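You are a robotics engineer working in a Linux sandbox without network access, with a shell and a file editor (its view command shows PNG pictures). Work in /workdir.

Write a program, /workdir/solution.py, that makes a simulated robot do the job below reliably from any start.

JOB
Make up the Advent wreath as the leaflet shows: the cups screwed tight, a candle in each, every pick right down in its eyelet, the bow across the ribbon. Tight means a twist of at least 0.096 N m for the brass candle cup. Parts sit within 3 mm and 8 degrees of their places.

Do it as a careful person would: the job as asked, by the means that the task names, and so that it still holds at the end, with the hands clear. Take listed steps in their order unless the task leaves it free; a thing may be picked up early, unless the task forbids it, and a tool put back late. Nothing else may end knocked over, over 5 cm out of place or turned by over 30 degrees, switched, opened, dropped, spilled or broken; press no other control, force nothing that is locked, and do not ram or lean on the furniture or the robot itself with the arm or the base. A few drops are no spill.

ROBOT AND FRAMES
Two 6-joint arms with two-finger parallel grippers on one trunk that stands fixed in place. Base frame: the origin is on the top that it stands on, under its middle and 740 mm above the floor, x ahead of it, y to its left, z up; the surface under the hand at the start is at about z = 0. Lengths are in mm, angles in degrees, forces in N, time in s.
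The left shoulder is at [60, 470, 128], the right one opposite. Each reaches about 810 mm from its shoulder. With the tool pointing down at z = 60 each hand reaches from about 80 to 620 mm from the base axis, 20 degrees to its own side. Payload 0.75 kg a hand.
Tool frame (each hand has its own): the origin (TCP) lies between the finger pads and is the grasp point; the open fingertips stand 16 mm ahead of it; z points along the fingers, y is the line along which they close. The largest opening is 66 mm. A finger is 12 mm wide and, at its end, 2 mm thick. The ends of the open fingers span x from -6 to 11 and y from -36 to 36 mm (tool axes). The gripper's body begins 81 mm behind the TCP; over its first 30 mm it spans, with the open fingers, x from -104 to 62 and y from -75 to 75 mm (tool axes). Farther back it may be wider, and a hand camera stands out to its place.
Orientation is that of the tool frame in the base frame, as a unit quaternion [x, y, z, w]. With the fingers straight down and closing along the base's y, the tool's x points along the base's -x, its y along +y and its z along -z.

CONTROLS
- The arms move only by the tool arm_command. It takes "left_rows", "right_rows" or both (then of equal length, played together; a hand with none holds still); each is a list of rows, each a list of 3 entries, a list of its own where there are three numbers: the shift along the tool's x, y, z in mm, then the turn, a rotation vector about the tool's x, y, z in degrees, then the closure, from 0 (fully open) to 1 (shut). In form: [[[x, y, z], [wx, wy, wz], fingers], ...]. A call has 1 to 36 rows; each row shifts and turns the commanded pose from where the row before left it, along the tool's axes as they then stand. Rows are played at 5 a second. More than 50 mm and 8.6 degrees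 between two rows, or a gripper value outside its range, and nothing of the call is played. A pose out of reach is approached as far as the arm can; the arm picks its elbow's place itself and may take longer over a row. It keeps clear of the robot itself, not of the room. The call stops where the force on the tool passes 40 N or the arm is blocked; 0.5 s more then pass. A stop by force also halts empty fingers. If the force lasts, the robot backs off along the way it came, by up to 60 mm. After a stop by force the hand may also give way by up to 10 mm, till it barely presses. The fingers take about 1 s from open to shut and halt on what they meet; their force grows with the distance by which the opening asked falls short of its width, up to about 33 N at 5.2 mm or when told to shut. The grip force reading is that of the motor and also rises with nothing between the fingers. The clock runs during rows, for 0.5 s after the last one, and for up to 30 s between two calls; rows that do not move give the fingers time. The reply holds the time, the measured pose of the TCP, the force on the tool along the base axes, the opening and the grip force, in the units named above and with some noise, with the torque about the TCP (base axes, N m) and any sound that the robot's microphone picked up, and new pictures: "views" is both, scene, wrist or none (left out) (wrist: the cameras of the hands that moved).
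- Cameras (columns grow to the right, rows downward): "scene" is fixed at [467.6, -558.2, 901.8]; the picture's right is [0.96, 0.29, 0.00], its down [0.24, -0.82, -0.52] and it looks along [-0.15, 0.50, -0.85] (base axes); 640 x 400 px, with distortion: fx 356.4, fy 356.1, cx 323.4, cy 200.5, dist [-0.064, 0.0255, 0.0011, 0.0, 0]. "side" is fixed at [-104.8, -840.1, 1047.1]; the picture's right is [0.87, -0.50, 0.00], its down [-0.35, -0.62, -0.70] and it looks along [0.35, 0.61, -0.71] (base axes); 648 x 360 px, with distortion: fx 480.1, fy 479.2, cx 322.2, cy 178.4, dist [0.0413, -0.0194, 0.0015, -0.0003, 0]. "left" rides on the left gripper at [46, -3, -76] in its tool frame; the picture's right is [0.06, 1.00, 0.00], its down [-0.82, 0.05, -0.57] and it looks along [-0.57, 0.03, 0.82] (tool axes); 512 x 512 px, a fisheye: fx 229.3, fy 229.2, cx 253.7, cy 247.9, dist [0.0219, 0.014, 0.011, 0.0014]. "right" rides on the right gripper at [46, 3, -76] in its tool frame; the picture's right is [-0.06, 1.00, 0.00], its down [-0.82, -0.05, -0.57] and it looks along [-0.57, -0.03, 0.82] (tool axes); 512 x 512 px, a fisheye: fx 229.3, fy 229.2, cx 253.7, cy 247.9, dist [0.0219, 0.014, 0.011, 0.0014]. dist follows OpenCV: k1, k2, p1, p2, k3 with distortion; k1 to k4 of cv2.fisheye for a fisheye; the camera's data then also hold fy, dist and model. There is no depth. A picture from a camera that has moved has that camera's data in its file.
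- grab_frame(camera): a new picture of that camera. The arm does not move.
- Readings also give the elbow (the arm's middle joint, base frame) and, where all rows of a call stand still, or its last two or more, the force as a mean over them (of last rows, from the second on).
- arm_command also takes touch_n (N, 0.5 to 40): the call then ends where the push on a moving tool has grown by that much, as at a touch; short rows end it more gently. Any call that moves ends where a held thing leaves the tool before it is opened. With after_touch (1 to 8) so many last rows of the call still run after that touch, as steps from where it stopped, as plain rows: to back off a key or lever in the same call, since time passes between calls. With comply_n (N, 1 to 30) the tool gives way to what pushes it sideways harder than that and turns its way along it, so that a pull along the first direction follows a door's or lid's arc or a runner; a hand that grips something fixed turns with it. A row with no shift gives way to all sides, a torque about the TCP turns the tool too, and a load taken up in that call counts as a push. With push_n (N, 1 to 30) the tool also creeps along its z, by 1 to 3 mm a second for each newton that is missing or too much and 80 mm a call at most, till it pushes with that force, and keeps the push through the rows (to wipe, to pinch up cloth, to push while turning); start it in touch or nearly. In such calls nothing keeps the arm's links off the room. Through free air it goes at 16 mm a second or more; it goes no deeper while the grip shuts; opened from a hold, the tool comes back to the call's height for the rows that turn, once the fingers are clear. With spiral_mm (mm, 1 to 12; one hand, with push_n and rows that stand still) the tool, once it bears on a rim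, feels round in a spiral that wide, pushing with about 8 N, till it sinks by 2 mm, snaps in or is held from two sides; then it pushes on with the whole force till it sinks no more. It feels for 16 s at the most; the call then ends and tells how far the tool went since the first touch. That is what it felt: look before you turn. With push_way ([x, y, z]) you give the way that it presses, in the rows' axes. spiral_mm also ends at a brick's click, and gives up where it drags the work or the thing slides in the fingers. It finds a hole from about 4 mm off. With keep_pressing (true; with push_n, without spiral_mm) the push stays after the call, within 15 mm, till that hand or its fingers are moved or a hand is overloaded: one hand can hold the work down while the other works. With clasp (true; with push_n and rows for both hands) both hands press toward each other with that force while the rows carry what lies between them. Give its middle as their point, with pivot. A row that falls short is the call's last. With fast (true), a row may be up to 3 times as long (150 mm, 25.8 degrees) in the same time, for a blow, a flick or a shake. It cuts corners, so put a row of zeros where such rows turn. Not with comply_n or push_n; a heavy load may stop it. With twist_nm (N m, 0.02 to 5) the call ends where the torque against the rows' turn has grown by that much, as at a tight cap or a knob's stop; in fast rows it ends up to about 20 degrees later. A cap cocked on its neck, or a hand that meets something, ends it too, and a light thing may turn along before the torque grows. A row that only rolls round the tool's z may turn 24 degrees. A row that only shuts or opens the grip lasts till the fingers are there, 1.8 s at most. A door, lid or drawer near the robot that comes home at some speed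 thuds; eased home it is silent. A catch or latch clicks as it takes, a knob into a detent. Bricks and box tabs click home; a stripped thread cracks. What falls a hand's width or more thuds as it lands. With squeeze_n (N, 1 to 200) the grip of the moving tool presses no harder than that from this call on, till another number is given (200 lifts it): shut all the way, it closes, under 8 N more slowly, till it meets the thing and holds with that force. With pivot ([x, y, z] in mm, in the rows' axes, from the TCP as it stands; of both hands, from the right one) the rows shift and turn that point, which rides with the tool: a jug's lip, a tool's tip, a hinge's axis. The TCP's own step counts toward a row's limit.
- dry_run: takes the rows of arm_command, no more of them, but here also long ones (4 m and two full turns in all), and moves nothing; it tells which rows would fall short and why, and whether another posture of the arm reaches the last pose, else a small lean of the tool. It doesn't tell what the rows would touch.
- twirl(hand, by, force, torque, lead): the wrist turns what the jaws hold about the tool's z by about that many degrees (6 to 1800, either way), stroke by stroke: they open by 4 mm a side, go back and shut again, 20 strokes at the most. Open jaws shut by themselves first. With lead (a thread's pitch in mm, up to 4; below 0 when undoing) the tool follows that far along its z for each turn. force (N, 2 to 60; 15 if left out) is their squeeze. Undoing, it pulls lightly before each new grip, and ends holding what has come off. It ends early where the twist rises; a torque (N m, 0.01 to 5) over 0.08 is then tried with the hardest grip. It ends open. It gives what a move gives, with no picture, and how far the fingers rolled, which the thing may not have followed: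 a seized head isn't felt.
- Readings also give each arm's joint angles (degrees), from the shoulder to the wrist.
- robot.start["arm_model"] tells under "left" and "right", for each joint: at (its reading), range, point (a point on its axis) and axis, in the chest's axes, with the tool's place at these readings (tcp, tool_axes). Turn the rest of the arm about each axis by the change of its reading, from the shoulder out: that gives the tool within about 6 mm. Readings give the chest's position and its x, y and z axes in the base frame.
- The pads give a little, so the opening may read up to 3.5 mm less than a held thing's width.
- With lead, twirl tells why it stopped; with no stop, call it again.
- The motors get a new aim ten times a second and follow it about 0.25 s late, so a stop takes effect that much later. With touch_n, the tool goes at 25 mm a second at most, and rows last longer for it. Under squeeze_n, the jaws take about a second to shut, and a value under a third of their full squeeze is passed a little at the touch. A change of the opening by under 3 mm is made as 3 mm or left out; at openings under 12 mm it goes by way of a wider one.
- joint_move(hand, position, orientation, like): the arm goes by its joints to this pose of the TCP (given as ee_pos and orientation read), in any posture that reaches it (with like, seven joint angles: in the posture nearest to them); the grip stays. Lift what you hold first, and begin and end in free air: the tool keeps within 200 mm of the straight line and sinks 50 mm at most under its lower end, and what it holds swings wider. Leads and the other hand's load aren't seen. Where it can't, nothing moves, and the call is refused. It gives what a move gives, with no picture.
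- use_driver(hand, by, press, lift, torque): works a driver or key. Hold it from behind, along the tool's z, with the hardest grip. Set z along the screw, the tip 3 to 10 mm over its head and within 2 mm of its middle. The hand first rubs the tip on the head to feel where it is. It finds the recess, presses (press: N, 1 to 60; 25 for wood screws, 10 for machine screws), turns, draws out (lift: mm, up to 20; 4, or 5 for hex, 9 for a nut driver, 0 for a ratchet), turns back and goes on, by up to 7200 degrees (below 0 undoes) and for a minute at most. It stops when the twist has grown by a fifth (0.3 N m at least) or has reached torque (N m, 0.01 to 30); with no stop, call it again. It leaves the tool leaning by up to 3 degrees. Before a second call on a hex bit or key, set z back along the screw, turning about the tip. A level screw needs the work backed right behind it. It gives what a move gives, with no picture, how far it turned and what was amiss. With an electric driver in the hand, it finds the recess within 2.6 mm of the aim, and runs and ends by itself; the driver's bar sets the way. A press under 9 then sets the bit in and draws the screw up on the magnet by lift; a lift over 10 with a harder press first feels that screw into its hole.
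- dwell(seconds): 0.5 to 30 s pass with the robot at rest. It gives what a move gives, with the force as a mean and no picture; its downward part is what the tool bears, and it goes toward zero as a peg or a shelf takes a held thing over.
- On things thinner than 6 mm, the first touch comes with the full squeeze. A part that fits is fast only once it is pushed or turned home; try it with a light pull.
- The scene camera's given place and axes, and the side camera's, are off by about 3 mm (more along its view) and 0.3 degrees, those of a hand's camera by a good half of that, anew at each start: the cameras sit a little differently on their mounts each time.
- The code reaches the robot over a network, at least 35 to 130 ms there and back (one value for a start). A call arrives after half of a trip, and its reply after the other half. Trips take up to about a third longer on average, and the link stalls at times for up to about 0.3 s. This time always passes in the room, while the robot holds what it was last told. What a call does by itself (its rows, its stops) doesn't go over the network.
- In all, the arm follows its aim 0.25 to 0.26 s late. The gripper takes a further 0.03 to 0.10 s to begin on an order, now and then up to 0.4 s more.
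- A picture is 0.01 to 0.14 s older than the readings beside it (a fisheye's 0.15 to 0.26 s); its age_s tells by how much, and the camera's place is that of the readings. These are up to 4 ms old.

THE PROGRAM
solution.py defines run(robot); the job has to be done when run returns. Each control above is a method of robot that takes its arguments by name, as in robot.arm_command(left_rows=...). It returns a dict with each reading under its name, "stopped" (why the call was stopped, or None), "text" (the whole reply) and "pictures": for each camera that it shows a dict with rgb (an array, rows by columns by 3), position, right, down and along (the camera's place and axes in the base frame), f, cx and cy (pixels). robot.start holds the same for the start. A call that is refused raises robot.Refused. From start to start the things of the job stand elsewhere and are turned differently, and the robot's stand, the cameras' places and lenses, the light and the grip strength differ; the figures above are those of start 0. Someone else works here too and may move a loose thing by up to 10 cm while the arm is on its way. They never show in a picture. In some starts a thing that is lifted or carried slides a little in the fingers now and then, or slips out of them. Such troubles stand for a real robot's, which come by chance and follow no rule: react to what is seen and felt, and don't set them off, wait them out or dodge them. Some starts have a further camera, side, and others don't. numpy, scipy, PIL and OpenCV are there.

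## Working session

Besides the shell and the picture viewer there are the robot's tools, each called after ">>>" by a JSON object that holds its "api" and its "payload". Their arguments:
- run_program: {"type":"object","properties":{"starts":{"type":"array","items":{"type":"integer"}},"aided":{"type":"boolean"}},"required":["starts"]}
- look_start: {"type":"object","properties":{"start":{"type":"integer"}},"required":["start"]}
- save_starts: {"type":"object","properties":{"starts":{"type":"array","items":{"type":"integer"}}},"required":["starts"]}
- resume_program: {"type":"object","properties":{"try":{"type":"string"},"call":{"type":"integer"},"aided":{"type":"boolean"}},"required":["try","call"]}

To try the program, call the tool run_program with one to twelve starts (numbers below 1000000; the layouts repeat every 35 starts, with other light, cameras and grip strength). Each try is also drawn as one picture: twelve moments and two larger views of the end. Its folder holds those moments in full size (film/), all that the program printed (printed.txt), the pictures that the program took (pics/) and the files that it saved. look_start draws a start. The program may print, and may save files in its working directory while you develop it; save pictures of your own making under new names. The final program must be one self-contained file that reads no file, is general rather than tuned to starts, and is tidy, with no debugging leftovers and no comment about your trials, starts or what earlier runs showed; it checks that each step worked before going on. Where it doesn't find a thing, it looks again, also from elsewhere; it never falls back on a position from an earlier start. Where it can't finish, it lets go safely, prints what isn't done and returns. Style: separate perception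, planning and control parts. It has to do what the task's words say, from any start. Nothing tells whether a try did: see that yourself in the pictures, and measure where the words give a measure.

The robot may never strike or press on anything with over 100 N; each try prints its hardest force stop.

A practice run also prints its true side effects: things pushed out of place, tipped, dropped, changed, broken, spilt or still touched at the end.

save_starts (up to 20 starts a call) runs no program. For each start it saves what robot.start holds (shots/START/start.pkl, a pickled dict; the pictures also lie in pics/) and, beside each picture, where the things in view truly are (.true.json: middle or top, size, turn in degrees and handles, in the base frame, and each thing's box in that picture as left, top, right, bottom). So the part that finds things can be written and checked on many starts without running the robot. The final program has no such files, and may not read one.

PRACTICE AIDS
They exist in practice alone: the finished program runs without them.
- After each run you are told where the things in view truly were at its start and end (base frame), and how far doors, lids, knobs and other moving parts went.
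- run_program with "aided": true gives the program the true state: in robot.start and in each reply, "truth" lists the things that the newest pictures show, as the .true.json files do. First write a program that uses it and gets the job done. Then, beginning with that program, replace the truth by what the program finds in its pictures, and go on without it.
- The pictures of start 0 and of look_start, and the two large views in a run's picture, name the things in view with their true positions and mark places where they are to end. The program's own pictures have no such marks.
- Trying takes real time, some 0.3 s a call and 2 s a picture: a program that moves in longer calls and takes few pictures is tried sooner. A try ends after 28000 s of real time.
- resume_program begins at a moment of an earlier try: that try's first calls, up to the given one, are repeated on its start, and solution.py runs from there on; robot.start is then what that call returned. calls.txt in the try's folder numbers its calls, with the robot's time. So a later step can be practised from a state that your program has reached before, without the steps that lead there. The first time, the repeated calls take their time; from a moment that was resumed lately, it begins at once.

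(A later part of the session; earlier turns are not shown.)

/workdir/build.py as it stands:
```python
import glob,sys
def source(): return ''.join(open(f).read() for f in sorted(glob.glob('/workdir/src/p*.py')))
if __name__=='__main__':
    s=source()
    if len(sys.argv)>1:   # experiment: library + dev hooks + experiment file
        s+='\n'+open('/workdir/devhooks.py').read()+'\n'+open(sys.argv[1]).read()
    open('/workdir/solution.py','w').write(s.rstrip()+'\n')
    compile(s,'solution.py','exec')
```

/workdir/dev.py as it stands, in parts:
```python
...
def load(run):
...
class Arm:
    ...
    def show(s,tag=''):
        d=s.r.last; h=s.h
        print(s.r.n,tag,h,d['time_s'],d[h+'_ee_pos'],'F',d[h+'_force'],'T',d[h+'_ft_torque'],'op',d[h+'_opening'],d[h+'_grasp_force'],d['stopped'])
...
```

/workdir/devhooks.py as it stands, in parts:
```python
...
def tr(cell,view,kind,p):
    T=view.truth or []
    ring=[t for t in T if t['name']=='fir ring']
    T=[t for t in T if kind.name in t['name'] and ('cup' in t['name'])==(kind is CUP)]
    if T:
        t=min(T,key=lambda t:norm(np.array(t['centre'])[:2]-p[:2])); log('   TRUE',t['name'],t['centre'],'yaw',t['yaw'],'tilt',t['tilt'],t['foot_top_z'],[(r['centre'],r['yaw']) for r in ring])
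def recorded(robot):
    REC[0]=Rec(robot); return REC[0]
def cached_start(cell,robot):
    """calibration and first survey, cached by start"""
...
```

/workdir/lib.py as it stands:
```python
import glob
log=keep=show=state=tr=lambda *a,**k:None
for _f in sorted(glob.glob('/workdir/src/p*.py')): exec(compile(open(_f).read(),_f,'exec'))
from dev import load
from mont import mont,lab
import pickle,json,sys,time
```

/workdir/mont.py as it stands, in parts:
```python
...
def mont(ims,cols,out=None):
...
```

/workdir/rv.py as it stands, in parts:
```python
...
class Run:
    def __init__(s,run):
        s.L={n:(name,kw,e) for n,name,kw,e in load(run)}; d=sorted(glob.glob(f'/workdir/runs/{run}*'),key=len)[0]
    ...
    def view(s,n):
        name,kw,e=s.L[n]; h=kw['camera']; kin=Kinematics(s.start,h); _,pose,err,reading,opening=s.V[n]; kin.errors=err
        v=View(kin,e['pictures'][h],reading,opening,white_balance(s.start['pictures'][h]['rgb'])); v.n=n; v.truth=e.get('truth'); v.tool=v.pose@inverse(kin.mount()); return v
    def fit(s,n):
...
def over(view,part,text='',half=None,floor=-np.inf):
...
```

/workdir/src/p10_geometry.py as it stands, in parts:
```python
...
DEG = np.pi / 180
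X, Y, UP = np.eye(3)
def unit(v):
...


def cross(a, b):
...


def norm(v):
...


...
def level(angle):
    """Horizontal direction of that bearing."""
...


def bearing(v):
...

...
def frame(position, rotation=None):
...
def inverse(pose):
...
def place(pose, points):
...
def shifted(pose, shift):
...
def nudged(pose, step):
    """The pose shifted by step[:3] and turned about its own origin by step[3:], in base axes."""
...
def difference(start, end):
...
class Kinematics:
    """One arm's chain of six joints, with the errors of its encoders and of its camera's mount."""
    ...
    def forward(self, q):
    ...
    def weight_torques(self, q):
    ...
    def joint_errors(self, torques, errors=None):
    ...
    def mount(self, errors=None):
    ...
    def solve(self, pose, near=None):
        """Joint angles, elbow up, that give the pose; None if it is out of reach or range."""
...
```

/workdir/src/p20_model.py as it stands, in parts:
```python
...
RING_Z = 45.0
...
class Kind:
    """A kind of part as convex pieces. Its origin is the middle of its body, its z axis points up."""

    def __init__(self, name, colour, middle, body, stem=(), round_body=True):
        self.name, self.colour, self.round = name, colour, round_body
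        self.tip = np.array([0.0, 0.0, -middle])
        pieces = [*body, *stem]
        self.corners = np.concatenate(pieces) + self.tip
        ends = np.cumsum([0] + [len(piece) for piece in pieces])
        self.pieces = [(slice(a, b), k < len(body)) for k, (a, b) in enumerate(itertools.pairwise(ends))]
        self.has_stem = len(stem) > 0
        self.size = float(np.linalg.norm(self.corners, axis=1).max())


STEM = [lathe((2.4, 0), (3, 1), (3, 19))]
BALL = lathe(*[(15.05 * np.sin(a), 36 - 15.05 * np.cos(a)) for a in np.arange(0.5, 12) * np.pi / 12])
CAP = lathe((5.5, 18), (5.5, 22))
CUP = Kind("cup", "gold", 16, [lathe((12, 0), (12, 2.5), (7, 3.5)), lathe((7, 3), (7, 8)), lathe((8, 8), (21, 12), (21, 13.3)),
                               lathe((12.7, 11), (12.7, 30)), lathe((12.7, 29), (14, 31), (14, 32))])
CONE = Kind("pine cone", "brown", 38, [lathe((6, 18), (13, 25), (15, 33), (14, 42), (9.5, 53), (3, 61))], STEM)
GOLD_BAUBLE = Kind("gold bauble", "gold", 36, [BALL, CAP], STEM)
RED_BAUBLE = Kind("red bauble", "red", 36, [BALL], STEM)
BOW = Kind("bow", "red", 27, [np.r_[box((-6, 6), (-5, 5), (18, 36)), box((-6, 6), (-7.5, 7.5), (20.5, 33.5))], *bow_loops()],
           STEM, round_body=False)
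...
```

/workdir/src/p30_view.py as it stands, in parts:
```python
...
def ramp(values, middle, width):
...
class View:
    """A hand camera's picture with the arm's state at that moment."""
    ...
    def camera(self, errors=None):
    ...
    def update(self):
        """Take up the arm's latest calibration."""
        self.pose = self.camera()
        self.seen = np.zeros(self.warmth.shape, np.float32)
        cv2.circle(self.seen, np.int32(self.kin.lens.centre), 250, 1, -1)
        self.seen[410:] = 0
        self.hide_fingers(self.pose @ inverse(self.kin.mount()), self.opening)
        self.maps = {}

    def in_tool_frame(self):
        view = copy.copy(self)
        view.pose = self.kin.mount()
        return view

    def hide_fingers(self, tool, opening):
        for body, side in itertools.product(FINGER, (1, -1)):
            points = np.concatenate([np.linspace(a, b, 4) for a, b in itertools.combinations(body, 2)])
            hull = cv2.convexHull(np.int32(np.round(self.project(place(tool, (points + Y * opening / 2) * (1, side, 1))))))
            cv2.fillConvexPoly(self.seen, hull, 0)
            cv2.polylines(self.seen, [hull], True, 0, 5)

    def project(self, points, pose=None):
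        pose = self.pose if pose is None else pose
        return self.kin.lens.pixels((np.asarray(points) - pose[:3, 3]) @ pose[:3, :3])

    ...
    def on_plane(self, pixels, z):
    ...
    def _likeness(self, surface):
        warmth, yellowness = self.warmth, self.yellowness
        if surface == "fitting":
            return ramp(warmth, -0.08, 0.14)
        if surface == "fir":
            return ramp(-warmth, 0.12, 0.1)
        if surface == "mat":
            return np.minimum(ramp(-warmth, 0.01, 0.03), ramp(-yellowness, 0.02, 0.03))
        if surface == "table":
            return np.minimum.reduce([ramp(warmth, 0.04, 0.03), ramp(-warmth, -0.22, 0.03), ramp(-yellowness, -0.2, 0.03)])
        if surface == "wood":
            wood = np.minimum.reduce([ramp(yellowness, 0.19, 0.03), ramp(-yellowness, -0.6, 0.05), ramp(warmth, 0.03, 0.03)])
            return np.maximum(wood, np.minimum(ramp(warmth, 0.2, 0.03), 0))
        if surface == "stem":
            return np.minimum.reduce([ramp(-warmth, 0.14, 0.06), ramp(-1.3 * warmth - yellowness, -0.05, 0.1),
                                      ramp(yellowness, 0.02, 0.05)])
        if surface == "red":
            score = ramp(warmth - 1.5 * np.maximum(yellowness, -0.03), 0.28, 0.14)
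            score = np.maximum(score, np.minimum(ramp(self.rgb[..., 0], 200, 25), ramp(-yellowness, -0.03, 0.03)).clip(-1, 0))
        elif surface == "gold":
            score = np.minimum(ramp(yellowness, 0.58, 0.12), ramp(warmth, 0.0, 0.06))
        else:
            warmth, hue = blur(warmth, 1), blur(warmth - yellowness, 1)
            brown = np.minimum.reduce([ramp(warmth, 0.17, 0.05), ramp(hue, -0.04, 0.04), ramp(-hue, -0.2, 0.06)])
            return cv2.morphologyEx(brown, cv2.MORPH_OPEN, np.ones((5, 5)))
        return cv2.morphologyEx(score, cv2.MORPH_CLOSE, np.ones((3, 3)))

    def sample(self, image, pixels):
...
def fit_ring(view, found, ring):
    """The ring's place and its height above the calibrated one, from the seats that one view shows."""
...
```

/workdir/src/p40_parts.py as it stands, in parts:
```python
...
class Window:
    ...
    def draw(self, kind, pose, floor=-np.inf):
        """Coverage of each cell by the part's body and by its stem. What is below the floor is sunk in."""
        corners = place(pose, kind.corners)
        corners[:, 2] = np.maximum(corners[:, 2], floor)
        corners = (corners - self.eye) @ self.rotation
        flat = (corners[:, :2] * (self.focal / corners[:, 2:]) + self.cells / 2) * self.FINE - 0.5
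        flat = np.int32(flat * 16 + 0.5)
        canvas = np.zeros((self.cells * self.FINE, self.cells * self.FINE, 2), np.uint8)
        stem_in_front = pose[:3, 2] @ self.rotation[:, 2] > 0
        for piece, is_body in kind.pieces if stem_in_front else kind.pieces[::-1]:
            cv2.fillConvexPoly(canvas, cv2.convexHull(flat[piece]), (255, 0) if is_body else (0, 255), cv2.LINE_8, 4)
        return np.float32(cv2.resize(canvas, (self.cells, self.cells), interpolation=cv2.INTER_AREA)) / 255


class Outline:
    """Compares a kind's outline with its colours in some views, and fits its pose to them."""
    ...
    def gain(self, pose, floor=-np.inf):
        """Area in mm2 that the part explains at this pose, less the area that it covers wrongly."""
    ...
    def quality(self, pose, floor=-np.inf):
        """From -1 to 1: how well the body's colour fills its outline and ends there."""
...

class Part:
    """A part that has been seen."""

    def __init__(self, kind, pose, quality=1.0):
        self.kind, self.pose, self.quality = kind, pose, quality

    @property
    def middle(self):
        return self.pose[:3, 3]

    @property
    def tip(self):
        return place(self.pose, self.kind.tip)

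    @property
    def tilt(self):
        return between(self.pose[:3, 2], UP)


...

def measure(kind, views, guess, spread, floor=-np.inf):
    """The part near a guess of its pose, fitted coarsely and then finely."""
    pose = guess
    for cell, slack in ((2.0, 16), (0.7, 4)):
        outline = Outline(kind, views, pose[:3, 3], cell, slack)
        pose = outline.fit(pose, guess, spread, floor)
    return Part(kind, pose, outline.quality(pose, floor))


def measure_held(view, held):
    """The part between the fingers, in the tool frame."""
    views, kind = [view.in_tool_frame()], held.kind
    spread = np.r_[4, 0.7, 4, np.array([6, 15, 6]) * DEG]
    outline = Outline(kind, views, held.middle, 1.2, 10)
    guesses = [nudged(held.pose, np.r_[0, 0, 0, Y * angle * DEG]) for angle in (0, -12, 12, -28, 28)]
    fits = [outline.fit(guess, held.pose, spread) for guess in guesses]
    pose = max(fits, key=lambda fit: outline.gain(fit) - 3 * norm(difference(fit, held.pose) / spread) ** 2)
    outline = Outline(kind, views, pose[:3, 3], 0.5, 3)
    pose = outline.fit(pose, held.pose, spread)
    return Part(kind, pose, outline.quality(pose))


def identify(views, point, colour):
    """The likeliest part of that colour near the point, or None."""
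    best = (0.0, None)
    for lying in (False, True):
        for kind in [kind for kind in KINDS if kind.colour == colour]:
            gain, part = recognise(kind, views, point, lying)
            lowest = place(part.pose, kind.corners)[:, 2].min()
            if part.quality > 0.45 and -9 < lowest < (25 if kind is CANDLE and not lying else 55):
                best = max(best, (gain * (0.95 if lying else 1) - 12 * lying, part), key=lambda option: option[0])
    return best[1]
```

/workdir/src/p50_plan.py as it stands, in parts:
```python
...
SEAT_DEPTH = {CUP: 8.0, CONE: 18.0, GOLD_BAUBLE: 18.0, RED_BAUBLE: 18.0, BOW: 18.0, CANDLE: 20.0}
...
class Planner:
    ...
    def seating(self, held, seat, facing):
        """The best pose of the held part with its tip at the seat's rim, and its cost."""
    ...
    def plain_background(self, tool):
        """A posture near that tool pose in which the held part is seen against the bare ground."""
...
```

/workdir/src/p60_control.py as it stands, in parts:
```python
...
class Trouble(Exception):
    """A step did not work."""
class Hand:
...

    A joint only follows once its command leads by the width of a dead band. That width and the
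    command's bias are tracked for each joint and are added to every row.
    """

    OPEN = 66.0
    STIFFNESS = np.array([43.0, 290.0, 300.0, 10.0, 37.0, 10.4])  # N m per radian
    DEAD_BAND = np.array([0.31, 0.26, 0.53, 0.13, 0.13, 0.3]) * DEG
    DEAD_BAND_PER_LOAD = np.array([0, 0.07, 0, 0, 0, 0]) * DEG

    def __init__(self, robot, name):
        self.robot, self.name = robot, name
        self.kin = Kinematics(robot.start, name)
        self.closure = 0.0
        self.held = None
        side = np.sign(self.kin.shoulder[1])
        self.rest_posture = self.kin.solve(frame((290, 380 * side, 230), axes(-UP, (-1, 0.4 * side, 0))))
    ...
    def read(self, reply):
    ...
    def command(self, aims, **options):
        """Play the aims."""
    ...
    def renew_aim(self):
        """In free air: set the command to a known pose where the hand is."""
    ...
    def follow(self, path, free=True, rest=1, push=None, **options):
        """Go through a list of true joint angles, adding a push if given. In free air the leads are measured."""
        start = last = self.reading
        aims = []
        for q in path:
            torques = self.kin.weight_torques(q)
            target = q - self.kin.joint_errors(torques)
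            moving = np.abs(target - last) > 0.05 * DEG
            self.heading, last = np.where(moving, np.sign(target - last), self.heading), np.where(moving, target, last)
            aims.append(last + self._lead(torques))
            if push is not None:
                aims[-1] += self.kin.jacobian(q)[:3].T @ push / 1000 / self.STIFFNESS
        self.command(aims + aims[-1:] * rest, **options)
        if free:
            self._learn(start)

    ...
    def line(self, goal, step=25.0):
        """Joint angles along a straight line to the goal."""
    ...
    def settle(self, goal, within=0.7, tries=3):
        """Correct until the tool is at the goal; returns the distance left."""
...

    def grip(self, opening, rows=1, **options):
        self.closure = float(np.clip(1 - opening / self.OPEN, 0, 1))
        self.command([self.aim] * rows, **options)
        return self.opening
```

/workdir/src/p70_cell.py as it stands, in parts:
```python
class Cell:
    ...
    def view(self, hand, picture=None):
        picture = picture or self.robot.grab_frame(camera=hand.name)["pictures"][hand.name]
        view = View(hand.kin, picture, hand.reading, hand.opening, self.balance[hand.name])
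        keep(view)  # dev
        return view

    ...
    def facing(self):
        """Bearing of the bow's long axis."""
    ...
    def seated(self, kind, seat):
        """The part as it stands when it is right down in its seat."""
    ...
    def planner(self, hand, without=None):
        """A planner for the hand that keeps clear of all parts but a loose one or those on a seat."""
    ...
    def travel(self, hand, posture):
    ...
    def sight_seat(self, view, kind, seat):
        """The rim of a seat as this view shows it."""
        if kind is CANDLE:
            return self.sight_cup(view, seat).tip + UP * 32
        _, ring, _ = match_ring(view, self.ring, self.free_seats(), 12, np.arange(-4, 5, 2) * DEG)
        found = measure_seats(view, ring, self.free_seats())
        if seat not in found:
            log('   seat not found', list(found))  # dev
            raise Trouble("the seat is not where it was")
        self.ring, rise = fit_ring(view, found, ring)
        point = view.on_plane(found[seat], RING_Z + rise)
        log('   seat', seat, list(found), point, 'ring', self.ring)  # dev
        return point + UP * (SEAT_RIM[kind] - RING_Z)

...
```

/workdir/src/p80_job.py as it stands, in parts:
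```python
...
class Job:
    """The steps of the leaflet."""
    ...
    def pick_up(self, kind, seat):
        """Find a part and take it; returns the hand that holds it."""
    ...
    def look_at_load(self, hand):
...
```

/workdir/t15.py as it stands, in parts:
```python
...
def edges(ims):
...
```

View /workdir/v/a.png

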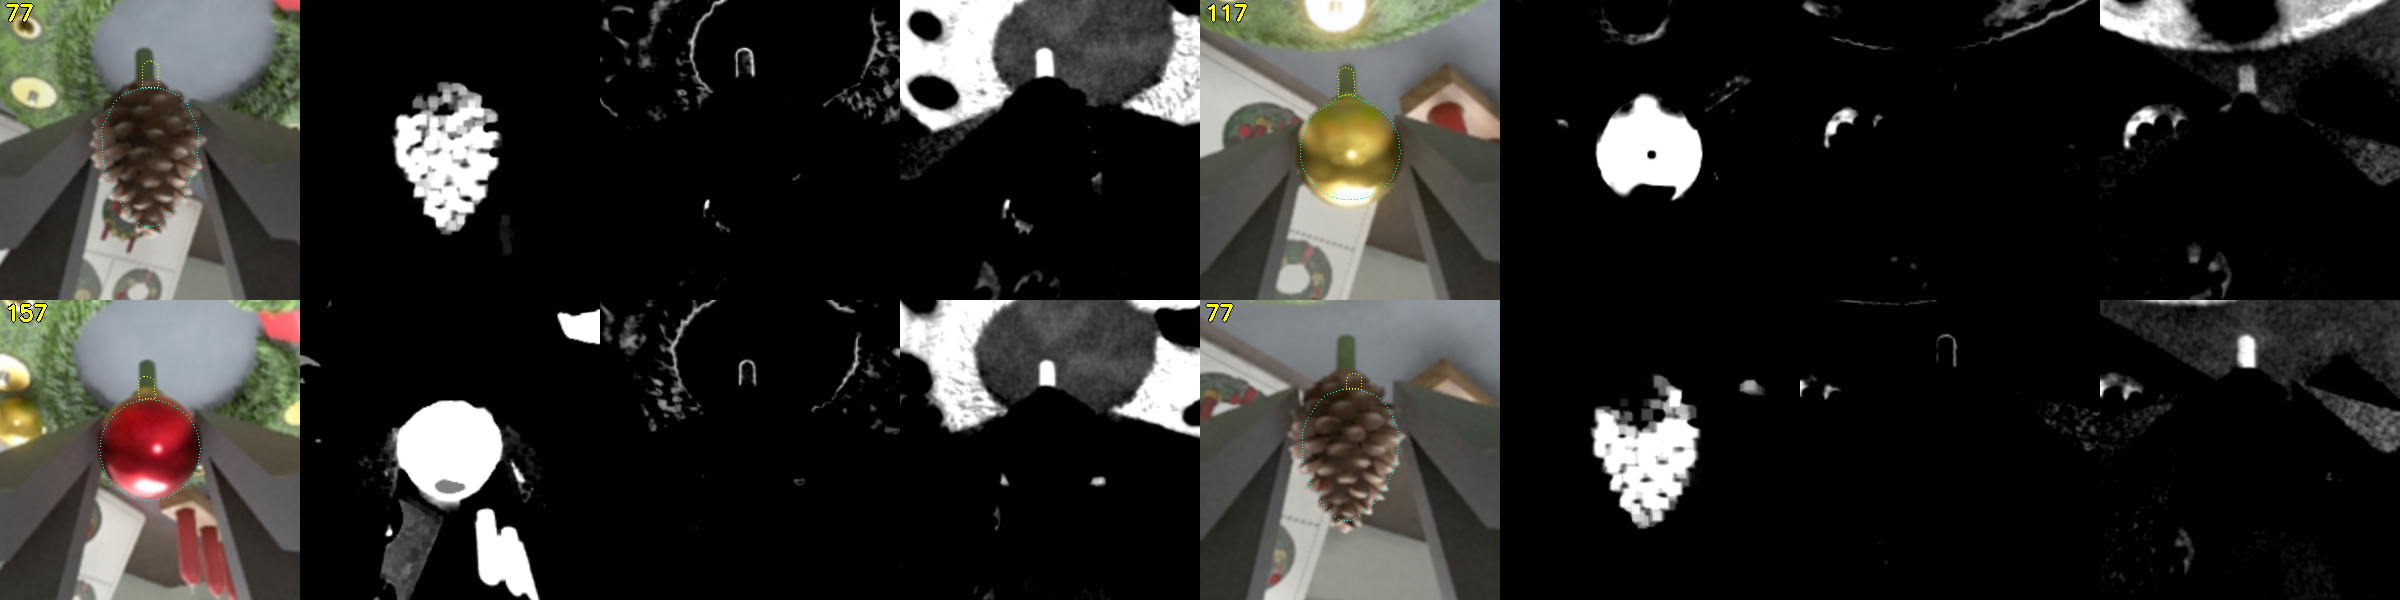

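```bash
cd /workdir && python - <<'E'
import re
def sub(f,a,b):
    s=open(f).read(); assert s.count(a)==1,(f,a,s.count(a)); open(f,'w').write(s.replace(a,b))
sub('src/p30_view.py','''            return np.minimum.reduce([ramp(-warmth, 0.14, 0.06), ramp(-1.3 * warmth - yellowness, -0.05, 0.1),
                                      ramp(yellowness, 0.02, 0.05)])
''','''            return np.minimum(ramp(yellowness - warmth, 0.2, 0.12), ramp(-warmth, 0.02, 0.04))
''')
sub('src/p30_view.py','''        self.pose = self.camera()
        self.seen = np.zeros(self.warmth.shape, np.float32)
        cv2.circle(self.seen, np.int32(self.kin.lens.centre), 250, 1, -1)
        self.seen[410:] = 0
        self.hide_fingers(self.pose @ inverse(self.kin.mount()), self.opening)
        self.maps = {}

    def in_tool_frame(self):
        view = copy.copy(self)
        view.pose = self.kin.mount()
        return view
''','''        self._set_pose(self.camera(), with_fingers=True)

    def _set_pose(self, pose, with_fingers):
        self.pose, self.maps = pose, {}
        self.seen = np.zeros(self.warmth.shape, np.float32)
        cv2.circle(self.seen, np.int32(self.kin.lens.centre), 250, 1, -1)
        self.seen[410:] = 0
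        if with_fingers:
            self.hide_fingers(pose @ inverse(self.kin.mount()), self.opening)

    def of_load(self, kind):
        """The same view in the tool frame. The fingers only hide what is wider than their opening."""
        view = copy.copy(self)
        view._set_pose(self.kin.mount(), with_fingers=kind in (CUP, BOW))
        return view
''')
sub('src/p20_model.py','''    def __init__(self, name, colour, middle, body, stem=(), round_body=True):
        self.name, self.colour, self.round = name, colour, round_body
        self.tip = np.array([0.0, 0.0, -middle])
        pieces = [*body, *stem]
        self.corners = np.concatenate(pieces) + self.tip
        ends = np.cumsum([0] + [len(piece) for piece in pieces])
        self.pieces = [(slice(a, b), k < len(body)) for k, (a, b) in enumerate(itertools.pairwise(ends))]
''','''    def __init__(self, name, colour, middle, body, stem=(), trim=(), round_body=True):
        self.name, self.colour, self.round = name, colour, round_body
        self.tip = np.array([0.0, 0.0, -middle])
        pieces = [*body, *trim, *stem]
        paints = [(255, 0)] * len(body) + [(0, 0)] * len(trim) + [(0, 255)] * len(stem)
        self.corners = np.concatenate(pieces) + self.tip
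        ends = np.cumsum([0] + [len(piece) for piece in pieces])
        self.pieces = [(slice(a, b), paint) for (a, b), paint in zip(itertools.pairwise(ends), paints)]
''')
sub('src/p20_model.py','Kind("red bauble", "red", 36, [BALL], STEM)','Kind("red bauble", "red", 36, [BALL], STEM, trim=[CAP])')
sub('src/p40_parts.py','''        for piece, is_body in kind.pieces if stem_in_front else kind.pieces[::-1]:
            cv2.fillConvexPoly(canvas, cv2.convexHull(flat[piece]), (255, 0) if is_body else (0, 255), cv2.LINE_8, 4)''','''        for piece, paint in kind.pieces if stem_in_front else kind.pieces[::-1]:
            cv2.fillConvexPoly(canvas, cv2.convexHull(flat[piece]), paint, cv2.LINE_8, 4)''')
sub('src/p40_parts.py','''class Part:
''','''def outline_points(view, kind, pose, floor):
    """Points of the part, in its own frame, that lie on its outline in the view, and the outline's normals there."""
    pixels = np.float32(view.project(place(pose, kind.corners)))
    covered = np.zeros_like(view.seen)
    points, normals = [], []
    for piece, _ in kind.pieces:
        hull = piece.start + cv2.convexHull(pixels[piece], returnPoints=False)[:, 0]
        cv2.fillConvexPoly(covered, np.int32(pixels[hull] * 16), 1, cv2.LINE_8, 4)
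        hull = np.r_[hull, hull[0]]
        sides = np.diff(pixels[hull], axis=0)
        way = np.r_[0, np.cumsum(np.linalg.norm(sides, axis=1))]
        stops = np.arange(0.5, way[-1], 1.5)
        points.append(np.column_stack([np.interp(stops, way, column) for column in kind.corners[hull].T]))
        normals.append(unit(sides[np.searchsorted(way, stops) - 1][:, ::-1] * (1, -1)))
    points, normals = np.concatenate(points), np.concatenate(normals)
    beside = view.project(place(pose, points)) + 2 * normals
    free = view.sample(view.seen - covered, beside[None])[0] > 0.7
    free &= place(pose, points)[:, 2] > floor + 1
    return points[free], normals[free]


def find_edges(view, pixels, normals, reach):
    """Distance along each normal to the clearest change of colour, and how far to trust it."""
    steps = np.arange(-2 * reach - 3, 2 * reach + 4) / 2
    profiles = view.sample(view.rgb, pixels[:, None] + normals[:, None] * steps[:, None])
    change = np.linalg.norm(profiles[:, 4:] - profiles[:, :-4], axis=2)
    best = 1 + (change * np.exp(-0.7 * (steps[2:-2] / reach) ** 2))[:, 1:-1].argmax(1)
    before, peak, after = (change[np.arange(len(best)), best + k] for k in (-1, 0, 1))
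    offsets = steps[2:-2][best] + np.clip((after - before) / np.maximum(2 * peak - before - after, 1e-3), -2, 2) / 4
    return offsets, peak ** 2 / (peak ** 2 + 25 ** 2)


def fit_edges(kind, views, pose, prior, spread, floor=-np.inf, wander=0.01):
    """Pose that lays the outline on the pictures' edges, and the share of it that has found one.

    Each picture may be off by about `wander` pixels as a whole.
    """
    probes = np.diag([0.3] * 3 + [0.01] * 3)
    shifts = np.zeros((len(views), 2))
    stiffness = np.r_[1 / np.asarray(spread) ** 2, np.full(shifts.size, wander ** -2)]
    for reach in (5, 5, 4, 3, 3, 2, 2, 2):
        slopes, offsets, trust = [], [], []
        for k, view in enumerate(views):
            points, normals = outline_points(view, kind, pose, floor)
            if len(points):
                pixels = view.project(place(pose, points))
                slope = np.zeros((len(points), len(stiffness)))
                for j, probe in enumerate(probes):
                    slope[:, j] = ((view.project(place(nudged(pose, probe), points)) - pixels) * normals).sum(1) / probe[j]
                slope[:, 6 + 2 * k:8 + 2 * k] = normals
                for collected, values in zip((slopes, offsets, trust), (slope, *find_edges(view, pixels + shifts[k], normals, reach))):
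                    collected.append(values)
        if not slopes:
            return pose, 0.0
        slopes, offsets, trust = map(np.concatenate, (slopes, offsets, trust))
        step, pull = np.zeros(len(stiffness)), stiffness * np.r_[difference(pose, prior), -shifts.ravel()]
        for _ in range(4):
            agreement = 1 / (1 + ((offsets - slopes @ step) / (0.15 * reach ** 1.7)) ** 2)
            weighted = slopes.T * trust * agreement * kind.sharpness
            step = np.linalg.solve(weighted @ slopes + np.diag(stiffness), weighted @ offsets + pull)
        pose, shifts = nudged(pose, step[:6]), shifts + step[6:].reshape(-1, 2)
    return pose, float(agreement @ trust / len(trust))


class Part:
''')
sub('src/p20_model.py','''        self.has_stem = len(stem) > 0
''','''        self.has_stem = len(stem) > 0
        self.sharpness = 1.0
''')
sub('src/p40_parts.py','views, kind = [view.in_tool_frame()], held.kind','views, kind = [view.of_load(held.kind)], held.kind')
sub('src/p80_job.py','view.in_tool_frame()','view.of_load(held.kind)')
E
cat > t25.py <<'E'
from rv import *
ims=[]
for run,ns in (('015_start3',((69,77,80,83),(109,117,120,123),(149,157,160,163),(189,196,199))),('015_start1',((69,77,80),))):
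  R=Run(run)
  for g in ns:
    seen,_=R.fit(g[0]); kind=seen.kind
    e=[R.L[n][2] for n in range(g[0],g[1]) if R.L[n][2].get('right_grasp_force',0)>10][0]
    v=R.view(g[0]); q=np.radians(e['right_joint angles'])[Kinematics.JOINTS]; tool=v.kin.forward(q+v.kin.joint_errors(v.kin.weight_torques(q)))
    held=Part(kind,inverse(tool)@seen.pose); held.pose[1,3]=0
    print(kind.name,'prior',held.middle,held.tip)
    for n in g[1:]:
        v=R.view(n); t=time.time()
        c=measure_held(v,held) if n==g[1] else held
        vl=v.of_load(kind)
        pose,share=fit_edges(kind,[vl],c.pose,held.pose,np.r_[4,.7,4,np.array([6,12,6])*DEG]); f=Part(kind,pose)
        w=Part(kind,v.tool@pose)
        T=min([t for t in v.truth if kind.name in t['name']],key=lambda t:norm(np.array(t['centre'])-w.middle))
        print('  ',n,'coarse',c.middle,c.tip,'fine',f.middle,f.tip,'%.2f'%share,'world tip',w.tip,'T%.1f'%(w.tilt/DEG),'| true',T['centre'],T['tilt'],T['foot_top_z'],'%.1fs'%(time.time()-t))
        ims.append(over(vl,f,str(n),42)); held=f
mont(ims,5,'v/a.png')
E
python t25.py
```

```text
pine cone prior [1.5 0.  3.3] [17.7  0.2 37.6]
   77 coarse [-2.2 -0.1  4.8] [18.1 -0.5 36.9] fine [ 0.9 -0.4  0.2] [19.2 -0.4 33.5] 0.33 world tip [310.8 -85.   98.7] T3.8 | true [309.0, -82.0, 132.0] 2 [101.0, 163.0] 0.1s
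   80 coarse [ 0.9 -0.4  0.2] [19.2 -0.4 33.5] fine [1.1 0.  0.4] [19.1 -0.6 33.8] 0.33 world tip [ 368.3 -118.4   61.2] T5.2 | true [367.0, -114.0, 95.0] 3 [63.0, 126.0] 0.0s
   83 coarse [1.1 0.  0.4] [19.1 -0.6 33.8] fine [ 1.2  0.3 -0.6] [19.6 -0.5 32.7] 0.32 world tip [ 367.3 -119.5   42.9] T5.8 | true [367.0, -115.0, 75.0] 3 [44.0, 107.0] 0.0s
gold bauble prior [3.2 0.  7.1] [18.5 -0.  39.7]
   117 coarse [0.5 0.1 9.1] [16.7 -0.6 41.3] fine [2.4 0.2 5.1] [17.9 -0.2 37.6] 0.43 world tip [407.1  46.8  98.2] T0.2 | true [406.0, 51.0, 123.0] 0 [98.0, 149.0] 0.1s
   120 coarse [2.4 0.2 5.1] [17.9 -0.2 37.6] fine [2.7 0.2 0.9] [19.3 -0.1 32.8] 0.49 world tip [434.4 -50.2  66.2] T3.4 | true [437.0, -44.0, 91.0] 2 [65.0, 117.0] 0.0s
   123 coarse [2.7 0.2 0.9] [19.3 -0.1 32.8] fine [2.5 0.2 1.2] [19.5 -0.3 32.9] 0.41 world tip [431.4 -48.8  45.6] T4.0 | true [434.0, -42.0, 70.0] 2 [44.0, 96.0] 0.0s
red bauble prior [1.6 0.  6.7] [16.8 -0.2 39.3]
   157 coarse [0.6 0.1 5.9] [18.3 -0.3 37.3] fine [2.2 0.1 5.1] [17.5 -0.2 37.7] 0.52 world tip [321.9 -82.2  97.1] T0.1 | true [323.0, -78.0, 122.0] 0 [96.0, 148.0] 0.1s
   160 coarse [2.2 0.1 5.1] [17.5 -0.2 37.7] fine [-0.   0.1  6. ] [20.5 -0.5 35.5] 0.32 world tip [ 314.4 -119.2   61.2] T17.7 | true [320.0, -112.0, 91.0] 7 [63.0, 118.0] 0.0s
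   163 coarse [-0.   0.1  6. ] [20.5 -0.5 35.5] fine [ 2.2  0.1 -1. ] [23.7  1.  27.9] 0.44 world tip [ 311.9 -123.8   46.7] T19.7 | true [322.0, -113.0, 70.0] 7 [42.0, 97.0] 0.0s
bow prior [-0.4  0.   8.6] [-0.5 -0.2 35.6]
   196 coarse [ 0.2 -0.   9.4] [-0.7  0.2 36.4] fine [-0.2  0.1 10.9] [-2.2  0.  37.8] 0.67 world tip [193.3 -18.7  67.1] T4.2 | true [194.0, -19.0, 85.0] 1 [66.0, 103.0] 0.2s
   199 coarse [-0.2  0.1 10.9] [-2.2  0.  37.8] fine [-0.2  0.2 10.9] [-2.2 -0.  37.8] 0.58 world tip [254.2 -17.9  57.4] T2.8 | true [254.0, -17.0, 75.0] 2 [55.0, 94.0] 0.0s
pine cone prior [-1.9  0.   6. ] [14.1  0.1 40.5]
   77 coarse [-7.9 -0.1  8.9] [13.   0.9 40.6] fine [-4.5 -0.3  5.4] [15.   0.9 38. ] 0.37 world tip [427.9  38.6  94.4] T5.9 | true [415.0, 40.0, 128.0] 2 [97.0, 159.0] 0.1s
   80 coarse [-4.5 -0.3  5.4] [15.   0.9 38. ] fine [-4.2 -0.5  4.7] [15.1  0.9 37.4] 0.32 world tip [446.9 -36.6  63.4] T18.7 | true [440.0, -28.0, 95.0] 15 [61.0, 130.0] 0.0s
```

View /workdir/v/a.png

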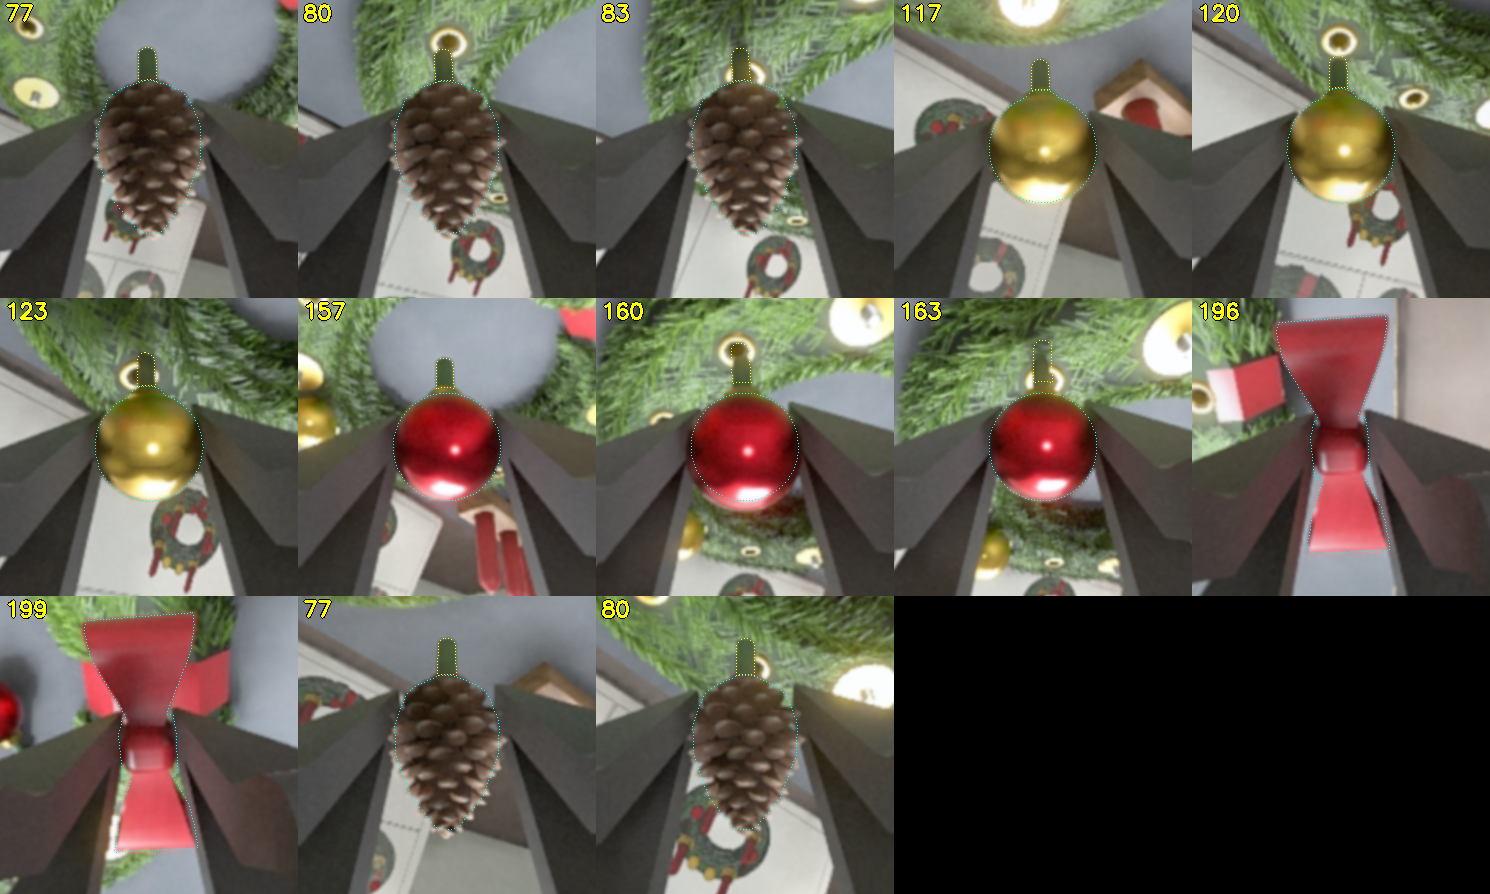

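```bash
cd /workdir && cat > t26.py <<'E'
from rv import *
np.set_printoptions(precision=2,suppress=True,linewidth=200)
R=Run('015_start3')
last=None
for n in list(range(78,84))+list(range(118,124))+list(range(158,164)):
    name,kw,e=R.L[n]
    if name!='arm_command': continue
    q=np.array(e['right_joint angles'])[Kinematics.JOINTS]
    rows=np.array([r[0]+r[1] for r in kw['right_rows']])
    print(n,q,'d',q-last if last is not None else '', 'rows y',rows[:,1], e['right_force'])
    last=q
E
python t26.py
```

```text
78 [ 50.3  10.5 102.8  -2.5  40.7   4.8] d  rows y [-26.59 -21.76 -22.48   0.     0.  ] [0.8, 1.3, 0.7]
79 [ 50.8  11.9 103.1  -3.5  39.4   5.3] d [ 0.5  1.4  0.3 -1.  -1.3  0.5] rows y [4.7  0.77 0.76 0.  ] [-1.1, -0.7, 0.6]
81 [ 50.9  12.2 104.3  -3.2  37.4   4.9] d [ 0.1  0.3  1.2  0.3 -2.  -0.4] rows y [ 0.15  0.57 -4.42  0.  ] [-0.6, 0.4, 1.4]
82 [ 50.8  13.3 105.2  -3.6  35.7   5.2] d [-0.1  1.1  0.9 -0.4 -1.7  0.3] rows y [ 0.3  -0.4  -0.36 -0.12  0.07 -0.12 -0.48  0.  ] [-0.1, -0.4, 1.3]
118 [48.9 28.  75.   1.1 50.6  3.2] d [ -1.9  14.7 -30.2   4.7  14.9  -2. ] rows y [-29.11 -22.53 -22.03 -21.38   0.     0.  ] [3.6, 3.7, -0.1]
119 [48.9 28.4 76.7  0.5 48.6  3.5] d [ 0.   0.4  1.7 -0.6 -2.   0.3] rows y [-2.51 -0.51  5.97  0.  ] [-0.3, 0.4, 1.5]
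121 [49.1 28.7 77.6  0.7 47.5  3.5] d [ 0.2  0.3  0.9  0.2 -1.1  0. ] rows y [1.13 0.79 0.08 0.  ] [-0.3, -0.2, 1.8]
122 [49.1 29.4 79.   1.3 45.2  2.6] d [ 0.   0.7  1.4  0.6 -2.3 -0.9] rows y [ 0.09 -0.09 -0.09 -0.09  0.04 -0.09 -0.09  0.  ] [1.2, 0.7, 0.9]
158 [ 55.2   8.7 103.5  -1.2  48.5  10. ] d [  6.1 -20.7  24.5  -2.5   3.3   7.4] rows y [-9.59 -6.03 -7.3   0.31 -0.08  0.    0.  ] [0.0, 0.9, 1.2]
159 [ 55.1   9.7 104.3  -1.2  46.7  10.4] d [-0.1  1.   0.8  0.  -1.8  0.4] rows y [ 0.03 -0.8   0.  ] [-1.1, 0.7, 0.7]
161 [ 54.8  10.3 105.3  -0.9  45.    9.8] d [-0.3  0.6  1.   0.3 -1.7 -0.6] rows y [-0.39 -0.23 -0.35 -0.35  0.  ] [0.1, 0.3, 1.5]
162 [ 54.6  11.4 106.4  -0.8  42.9   9.7] d [-0.2  1.1  1.1  0.1 -2.1 -0.1] rows y [-0.05 -0.08 -0.95 -0.07 -0.07 -0.2   0.  ] [-0.4, 0.1, -0.1]
```

```bash
cd /workdir && cat > ed.py <<'E'
def sub(f,a,b):
    f='/workdir/src/'+f if not f.startswith('/') else f
    import glob; f=glob.glob(f+'*')[0]
    s=open(f).read(); assert s.count(a)==1,(f,a,s.count(a)); open(f,'w').write(s.replace(a,b))
def between(f,a,b,new):
    """replace from marker a up to (not including) marker b"""
    import glob; f=glob.glob('/workdir/src/'+f+'*')[0]
    s=open(f).read(); assert s.count(a)==1,(f,a,s.count(a)); i=s.index(a); j=s.index(b,i+1) if b else len(s); open(f,'w').write(s[:i]+new+s[j:])
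E
python - <<'E'
from ed import *
sub('p60','''        start = last = self.reading
        aims = []
''','''        start = last = self.reading
        aims, self.heading = [], np.zeros(6)
''')
sub('p60','moving = np.abs(target - last) > 0.05 * DEG','moving = np.abs(target - last) > self.LEAST_STEP')
sub('p60','''    DEAD_BAND_PER_LOAD =''','''    LEAST_STEP = np.array([0.05, 0.05, 0.06, 0.15, 0.1, 0.3]) * DEG
    DEAD_BAND_PER_LOAD =''')
sub('p60','''    def grip(self, opening''','''    def look(self):
        """Stand still and return the hand camera's picture."""
        self.follow([self.q], free=False, rest=0, views="wrist")
        return self.reply["pictures"][self.name]

    def grip(self, opening''')
sub('p60','''        self.command([self.aim] * rows, **options)''','''        self.follow([self.q] * rows, free=False, rest=0, **options)''')
sub('p70','''        picture = picture or self.robot.grab_frame(camera=hand.name)["pictures"][hand.name]
        view = View(hand.kin, picture, hand.reading, hand.opening, self.balance[hand.name])
''','''        picture = picture or hand.look()
        view = View(hand.kin, picture, hand.reading, hand.opening, self.balance[hand.name])
        if hand.held:
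            view.hide(hand.load)
''')
sub('p30','''    def project(self, points, pose=None):''','''    def hide(self, part):
        pixels = np.int32(np.round(self.project(place(part.pose, part.kind.corners))))
        for piece, _ in part.kind.pieces:
            self._hide_hull(pixels[piece])

    def _hide_hull(self, pixels):
        hull = cv2.convexHull(pixels)
        cv2.fillConvexPoly(self.seen, hull, 0)
        cv2.polylines(self.seen, [hull], True, 0, 5)

    def project(self, points, pose=None):''')
sub('p30','''            hull = cv2.convexHull(np.int32(np.round(self.project(place(tool, (points + Y * opening / 2) * (1, side, 1))))))
            cv2.fillConvexPoly(self.seen, hull, 0)
            cv2.polylines(self.seen, [hull], True, 0, 5)
''','''            self._hide_hull(np.int32(np.round(self.project(place(tool, (points + Y * opening / 2) * (1, side, 1))))))
''')
between('p40','def measure(kind','def identify','''def measure(kind, views, guess, spread, floor=-np.inf):
    """The part near a guess of its pose, fitted by its colour and then by its edges."""
    pose = guess
    for cell, slack in ((2.0, 16), (1.0, 4)):
        outline = Outline(kind, views, pose[:3, 3], cell, slack)
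        pose = outline.fit(pose, guess, spread, floor)
    pose, _ = fit_edges(kind, views, pose, guess, spread, floor, wander=1.5 if len(views) > 1 else 0.01)
    return Part(kind, pose, outline.quality(pose, floor))


HELD_SPREAD = np.r_[4, 0.7, 4, np.array([6, 12, 6]) * DEG]


def measure_held(view, held):
    """The part between the fingers, in the tool frame."""
    views, kind = [view.of_load(held.kind)], held.kind
    outline = Outline(kind, views, held.middle, 1.0, 10)
    guesses = [nudged(held.pose, np.r_[0, 0, 0, Y * angle * DEG]) for angle in (0, -12, 12, -28, 28)]
    fits = [outline.fit(guess, held.pose, HELD_SPREAD) for guess in guesses]
    pose = max(fits, key=lambda fit: outline.gain(fit) - 3 * norm(difference(fit, held.pose) / HELD_SPREAD) ** 2)
    pose, _ = fit_edges(kind, views, pose, held.pose, HELD_SPREAD)
    return Part(kind, pose, outline.quality(pose))


''')
sub('p70','''        if seat not in found:
            log('   seat not found', list(found))  # dev
            raise Trouble("the seat is not where it was")
        self.ring, rise = fit_ring(view, found, ring)
        point = view.on_plane(found[seat], RING_Z + rise)
        log('   seat', seat, list(found), point, 'ring', self.ring)  # dev
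''','''        if seat not in found:
            log('   seat not found', list(found))  # dev
            return None
        self.ring, rise = fit_ring(view, found, ring)
        point = view.on_plane(found[seat], RING_Z + rise)
        log('   seat', seat, list(found), point, 'ring', self.ring)  # dev
''')
s=open('rv.py').read().replace("h=kw['camera']; kin","h=kw.get('camera') or ('left' if 'left_rows' in kw else 'right'); kin"); open('rv.py','w').write(s)
E
cat > e8.py <<'E'
def probe(job,hand,seat):
    cell,kind=job.cell,hand.held.kind
    for looked in (False,True):
        _,pose=cell.planner(hand,seat).seating(hand.held,cell.rim(kind,seat),cell.facing())
        if not looked:
            cell.travel(hand,cell.planner(hand).plain_background(pose@inverse(hand.held.pose))); job.look_at_load(hand)
    tool_at=lambda p: frame(p-kind.tip,pose[:3,:3])@inverse(hand.held.pose)
    rim=cell.rim(kind,seat); op=hand.opening
    cell.travel(hand,hand.kin.solve(tool_at(rim+30*UP)))
    if abs(hand.opening-op)>.3:
        log('slid'); cell.travel(hand,cell.planner(hand).plain_background(pose@inverse(hand.held.pose))); job.look_at_load(hand); cell.travel(hand,hand.kin.solve(tool_at(rim+30*UP)))
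    out=level(bearing(rim-(hand.pose@hand.kin.mount())[:3,3])); side=cross(UP,out); B=np.array([out,side,UP])
    for away in (8,20,32,45):
        hand.follow(hand.line(tool_at(rim+18*UP+away*(out if kind is not BOW else side)),8))
        view=cell.view(hand); r=cell.sight_seat(view,kind,seat)
        if r is not None: break
    rim=r; show(view,hand.load,'above',rim)
    def poke(a,b):
        aim=rim+a*out+b*side
        hand.follow(hand.line(tool_at(aim+12*UP),5)); hand.settle(tool_at(aim+7*UP),.6,3)
        before=B@(hand.load.tip-rim)
        hand.follow(hand.line(shifted(hand.pose,-UP*(before[2]+8)),2),free=False)
        after=B@(hand.load.tip-rim)
        log('   poke',(a,b),'before',before,'after',after,'IN ' if after[2]<-4.5 else '   ',hand.force,hand.opening)
        return after[2]<-4.5
    ins=[]
    for a,b in ((0,0),(1,0),(-1,0),(2,0),(-2,0),(3,0),(-3,0),(0,1),(0,-1),(0,2),(0,-2),(0,3),(0,-3)):
        if poke(a,b): ins.append((a,b))
        if (a,b)==(0,0): v=cell.view(hand); show(v,hand.load,'poke',rim); tr(cell,v,kind,rim)
        hand.follow(hand.line(shifted(hand.pose,UP*(rim[2]+8-hand.load.tip[2])),3),free=False)
    if not ins: return
    poke(*np.mean(ins,0))
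    aim=np.r_[hand.load.tip[:2],rim[2]]
    for depth in np.arange(11,SEAT_DEPTH[kind]+4,3):
        hand.follow(hand.line(tool_at(aim-depth*UP),2),free=False); log('   down',depth,B@(hand.load.tip-rim),hand.force)
    for push in (3,8,14) if kind is not CUP else (2,):
        hand.follow([hand.kin.solve(tool_at(aim-(2+SEAT_DEPTH[kind])*UP),hand.q)],free=False,rest=2,push=-push*UP); log('   push',push,B@(hand.load.tip-rim),hand.force,hand.opening)
    v=cell.view(hand); show(v,hand.load,'pushed',rim); tr(cell,v,kind,rim)
    hand.grip(hand.opening+16,rows=4); hand.held=None; cell.mounted.append((kind,seat))
    hand.follow(hand.line(shifted(hand.pose,-45*hand.pose[:3,2]),8))
    v=cell.view(hand); show(v,measure(kind,[v],cell.seated(kind,seat).pose,np.r_[5,5,5,np.full(3,3*DEG)],RING_Z),'done'); tr(cell,v,kind,rim); hand.renew_aim()
def run(robot):
    job=Job(recorded(robot)); c=job.cell; cached_start(c,robot)
    k=int(robot.start['pictures']['left']['rgb'].astype(int).sum())//100000%2
    for kind,seat in (((GOLD_BAUBLE,7),(CONE,6),(CUP,0)),((RED_BAUBLE,5),(BOW,4),(CUP,1)))[k]:
        log('=====',kind.name,seat)
        try: probe(job,job.pick_up(kind,seat),seat)
        except Exception as e:
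            log('EXC',traceback.format_exc()[-400:]); return
E
python build.py e8.py
```

```text
(no output)
```

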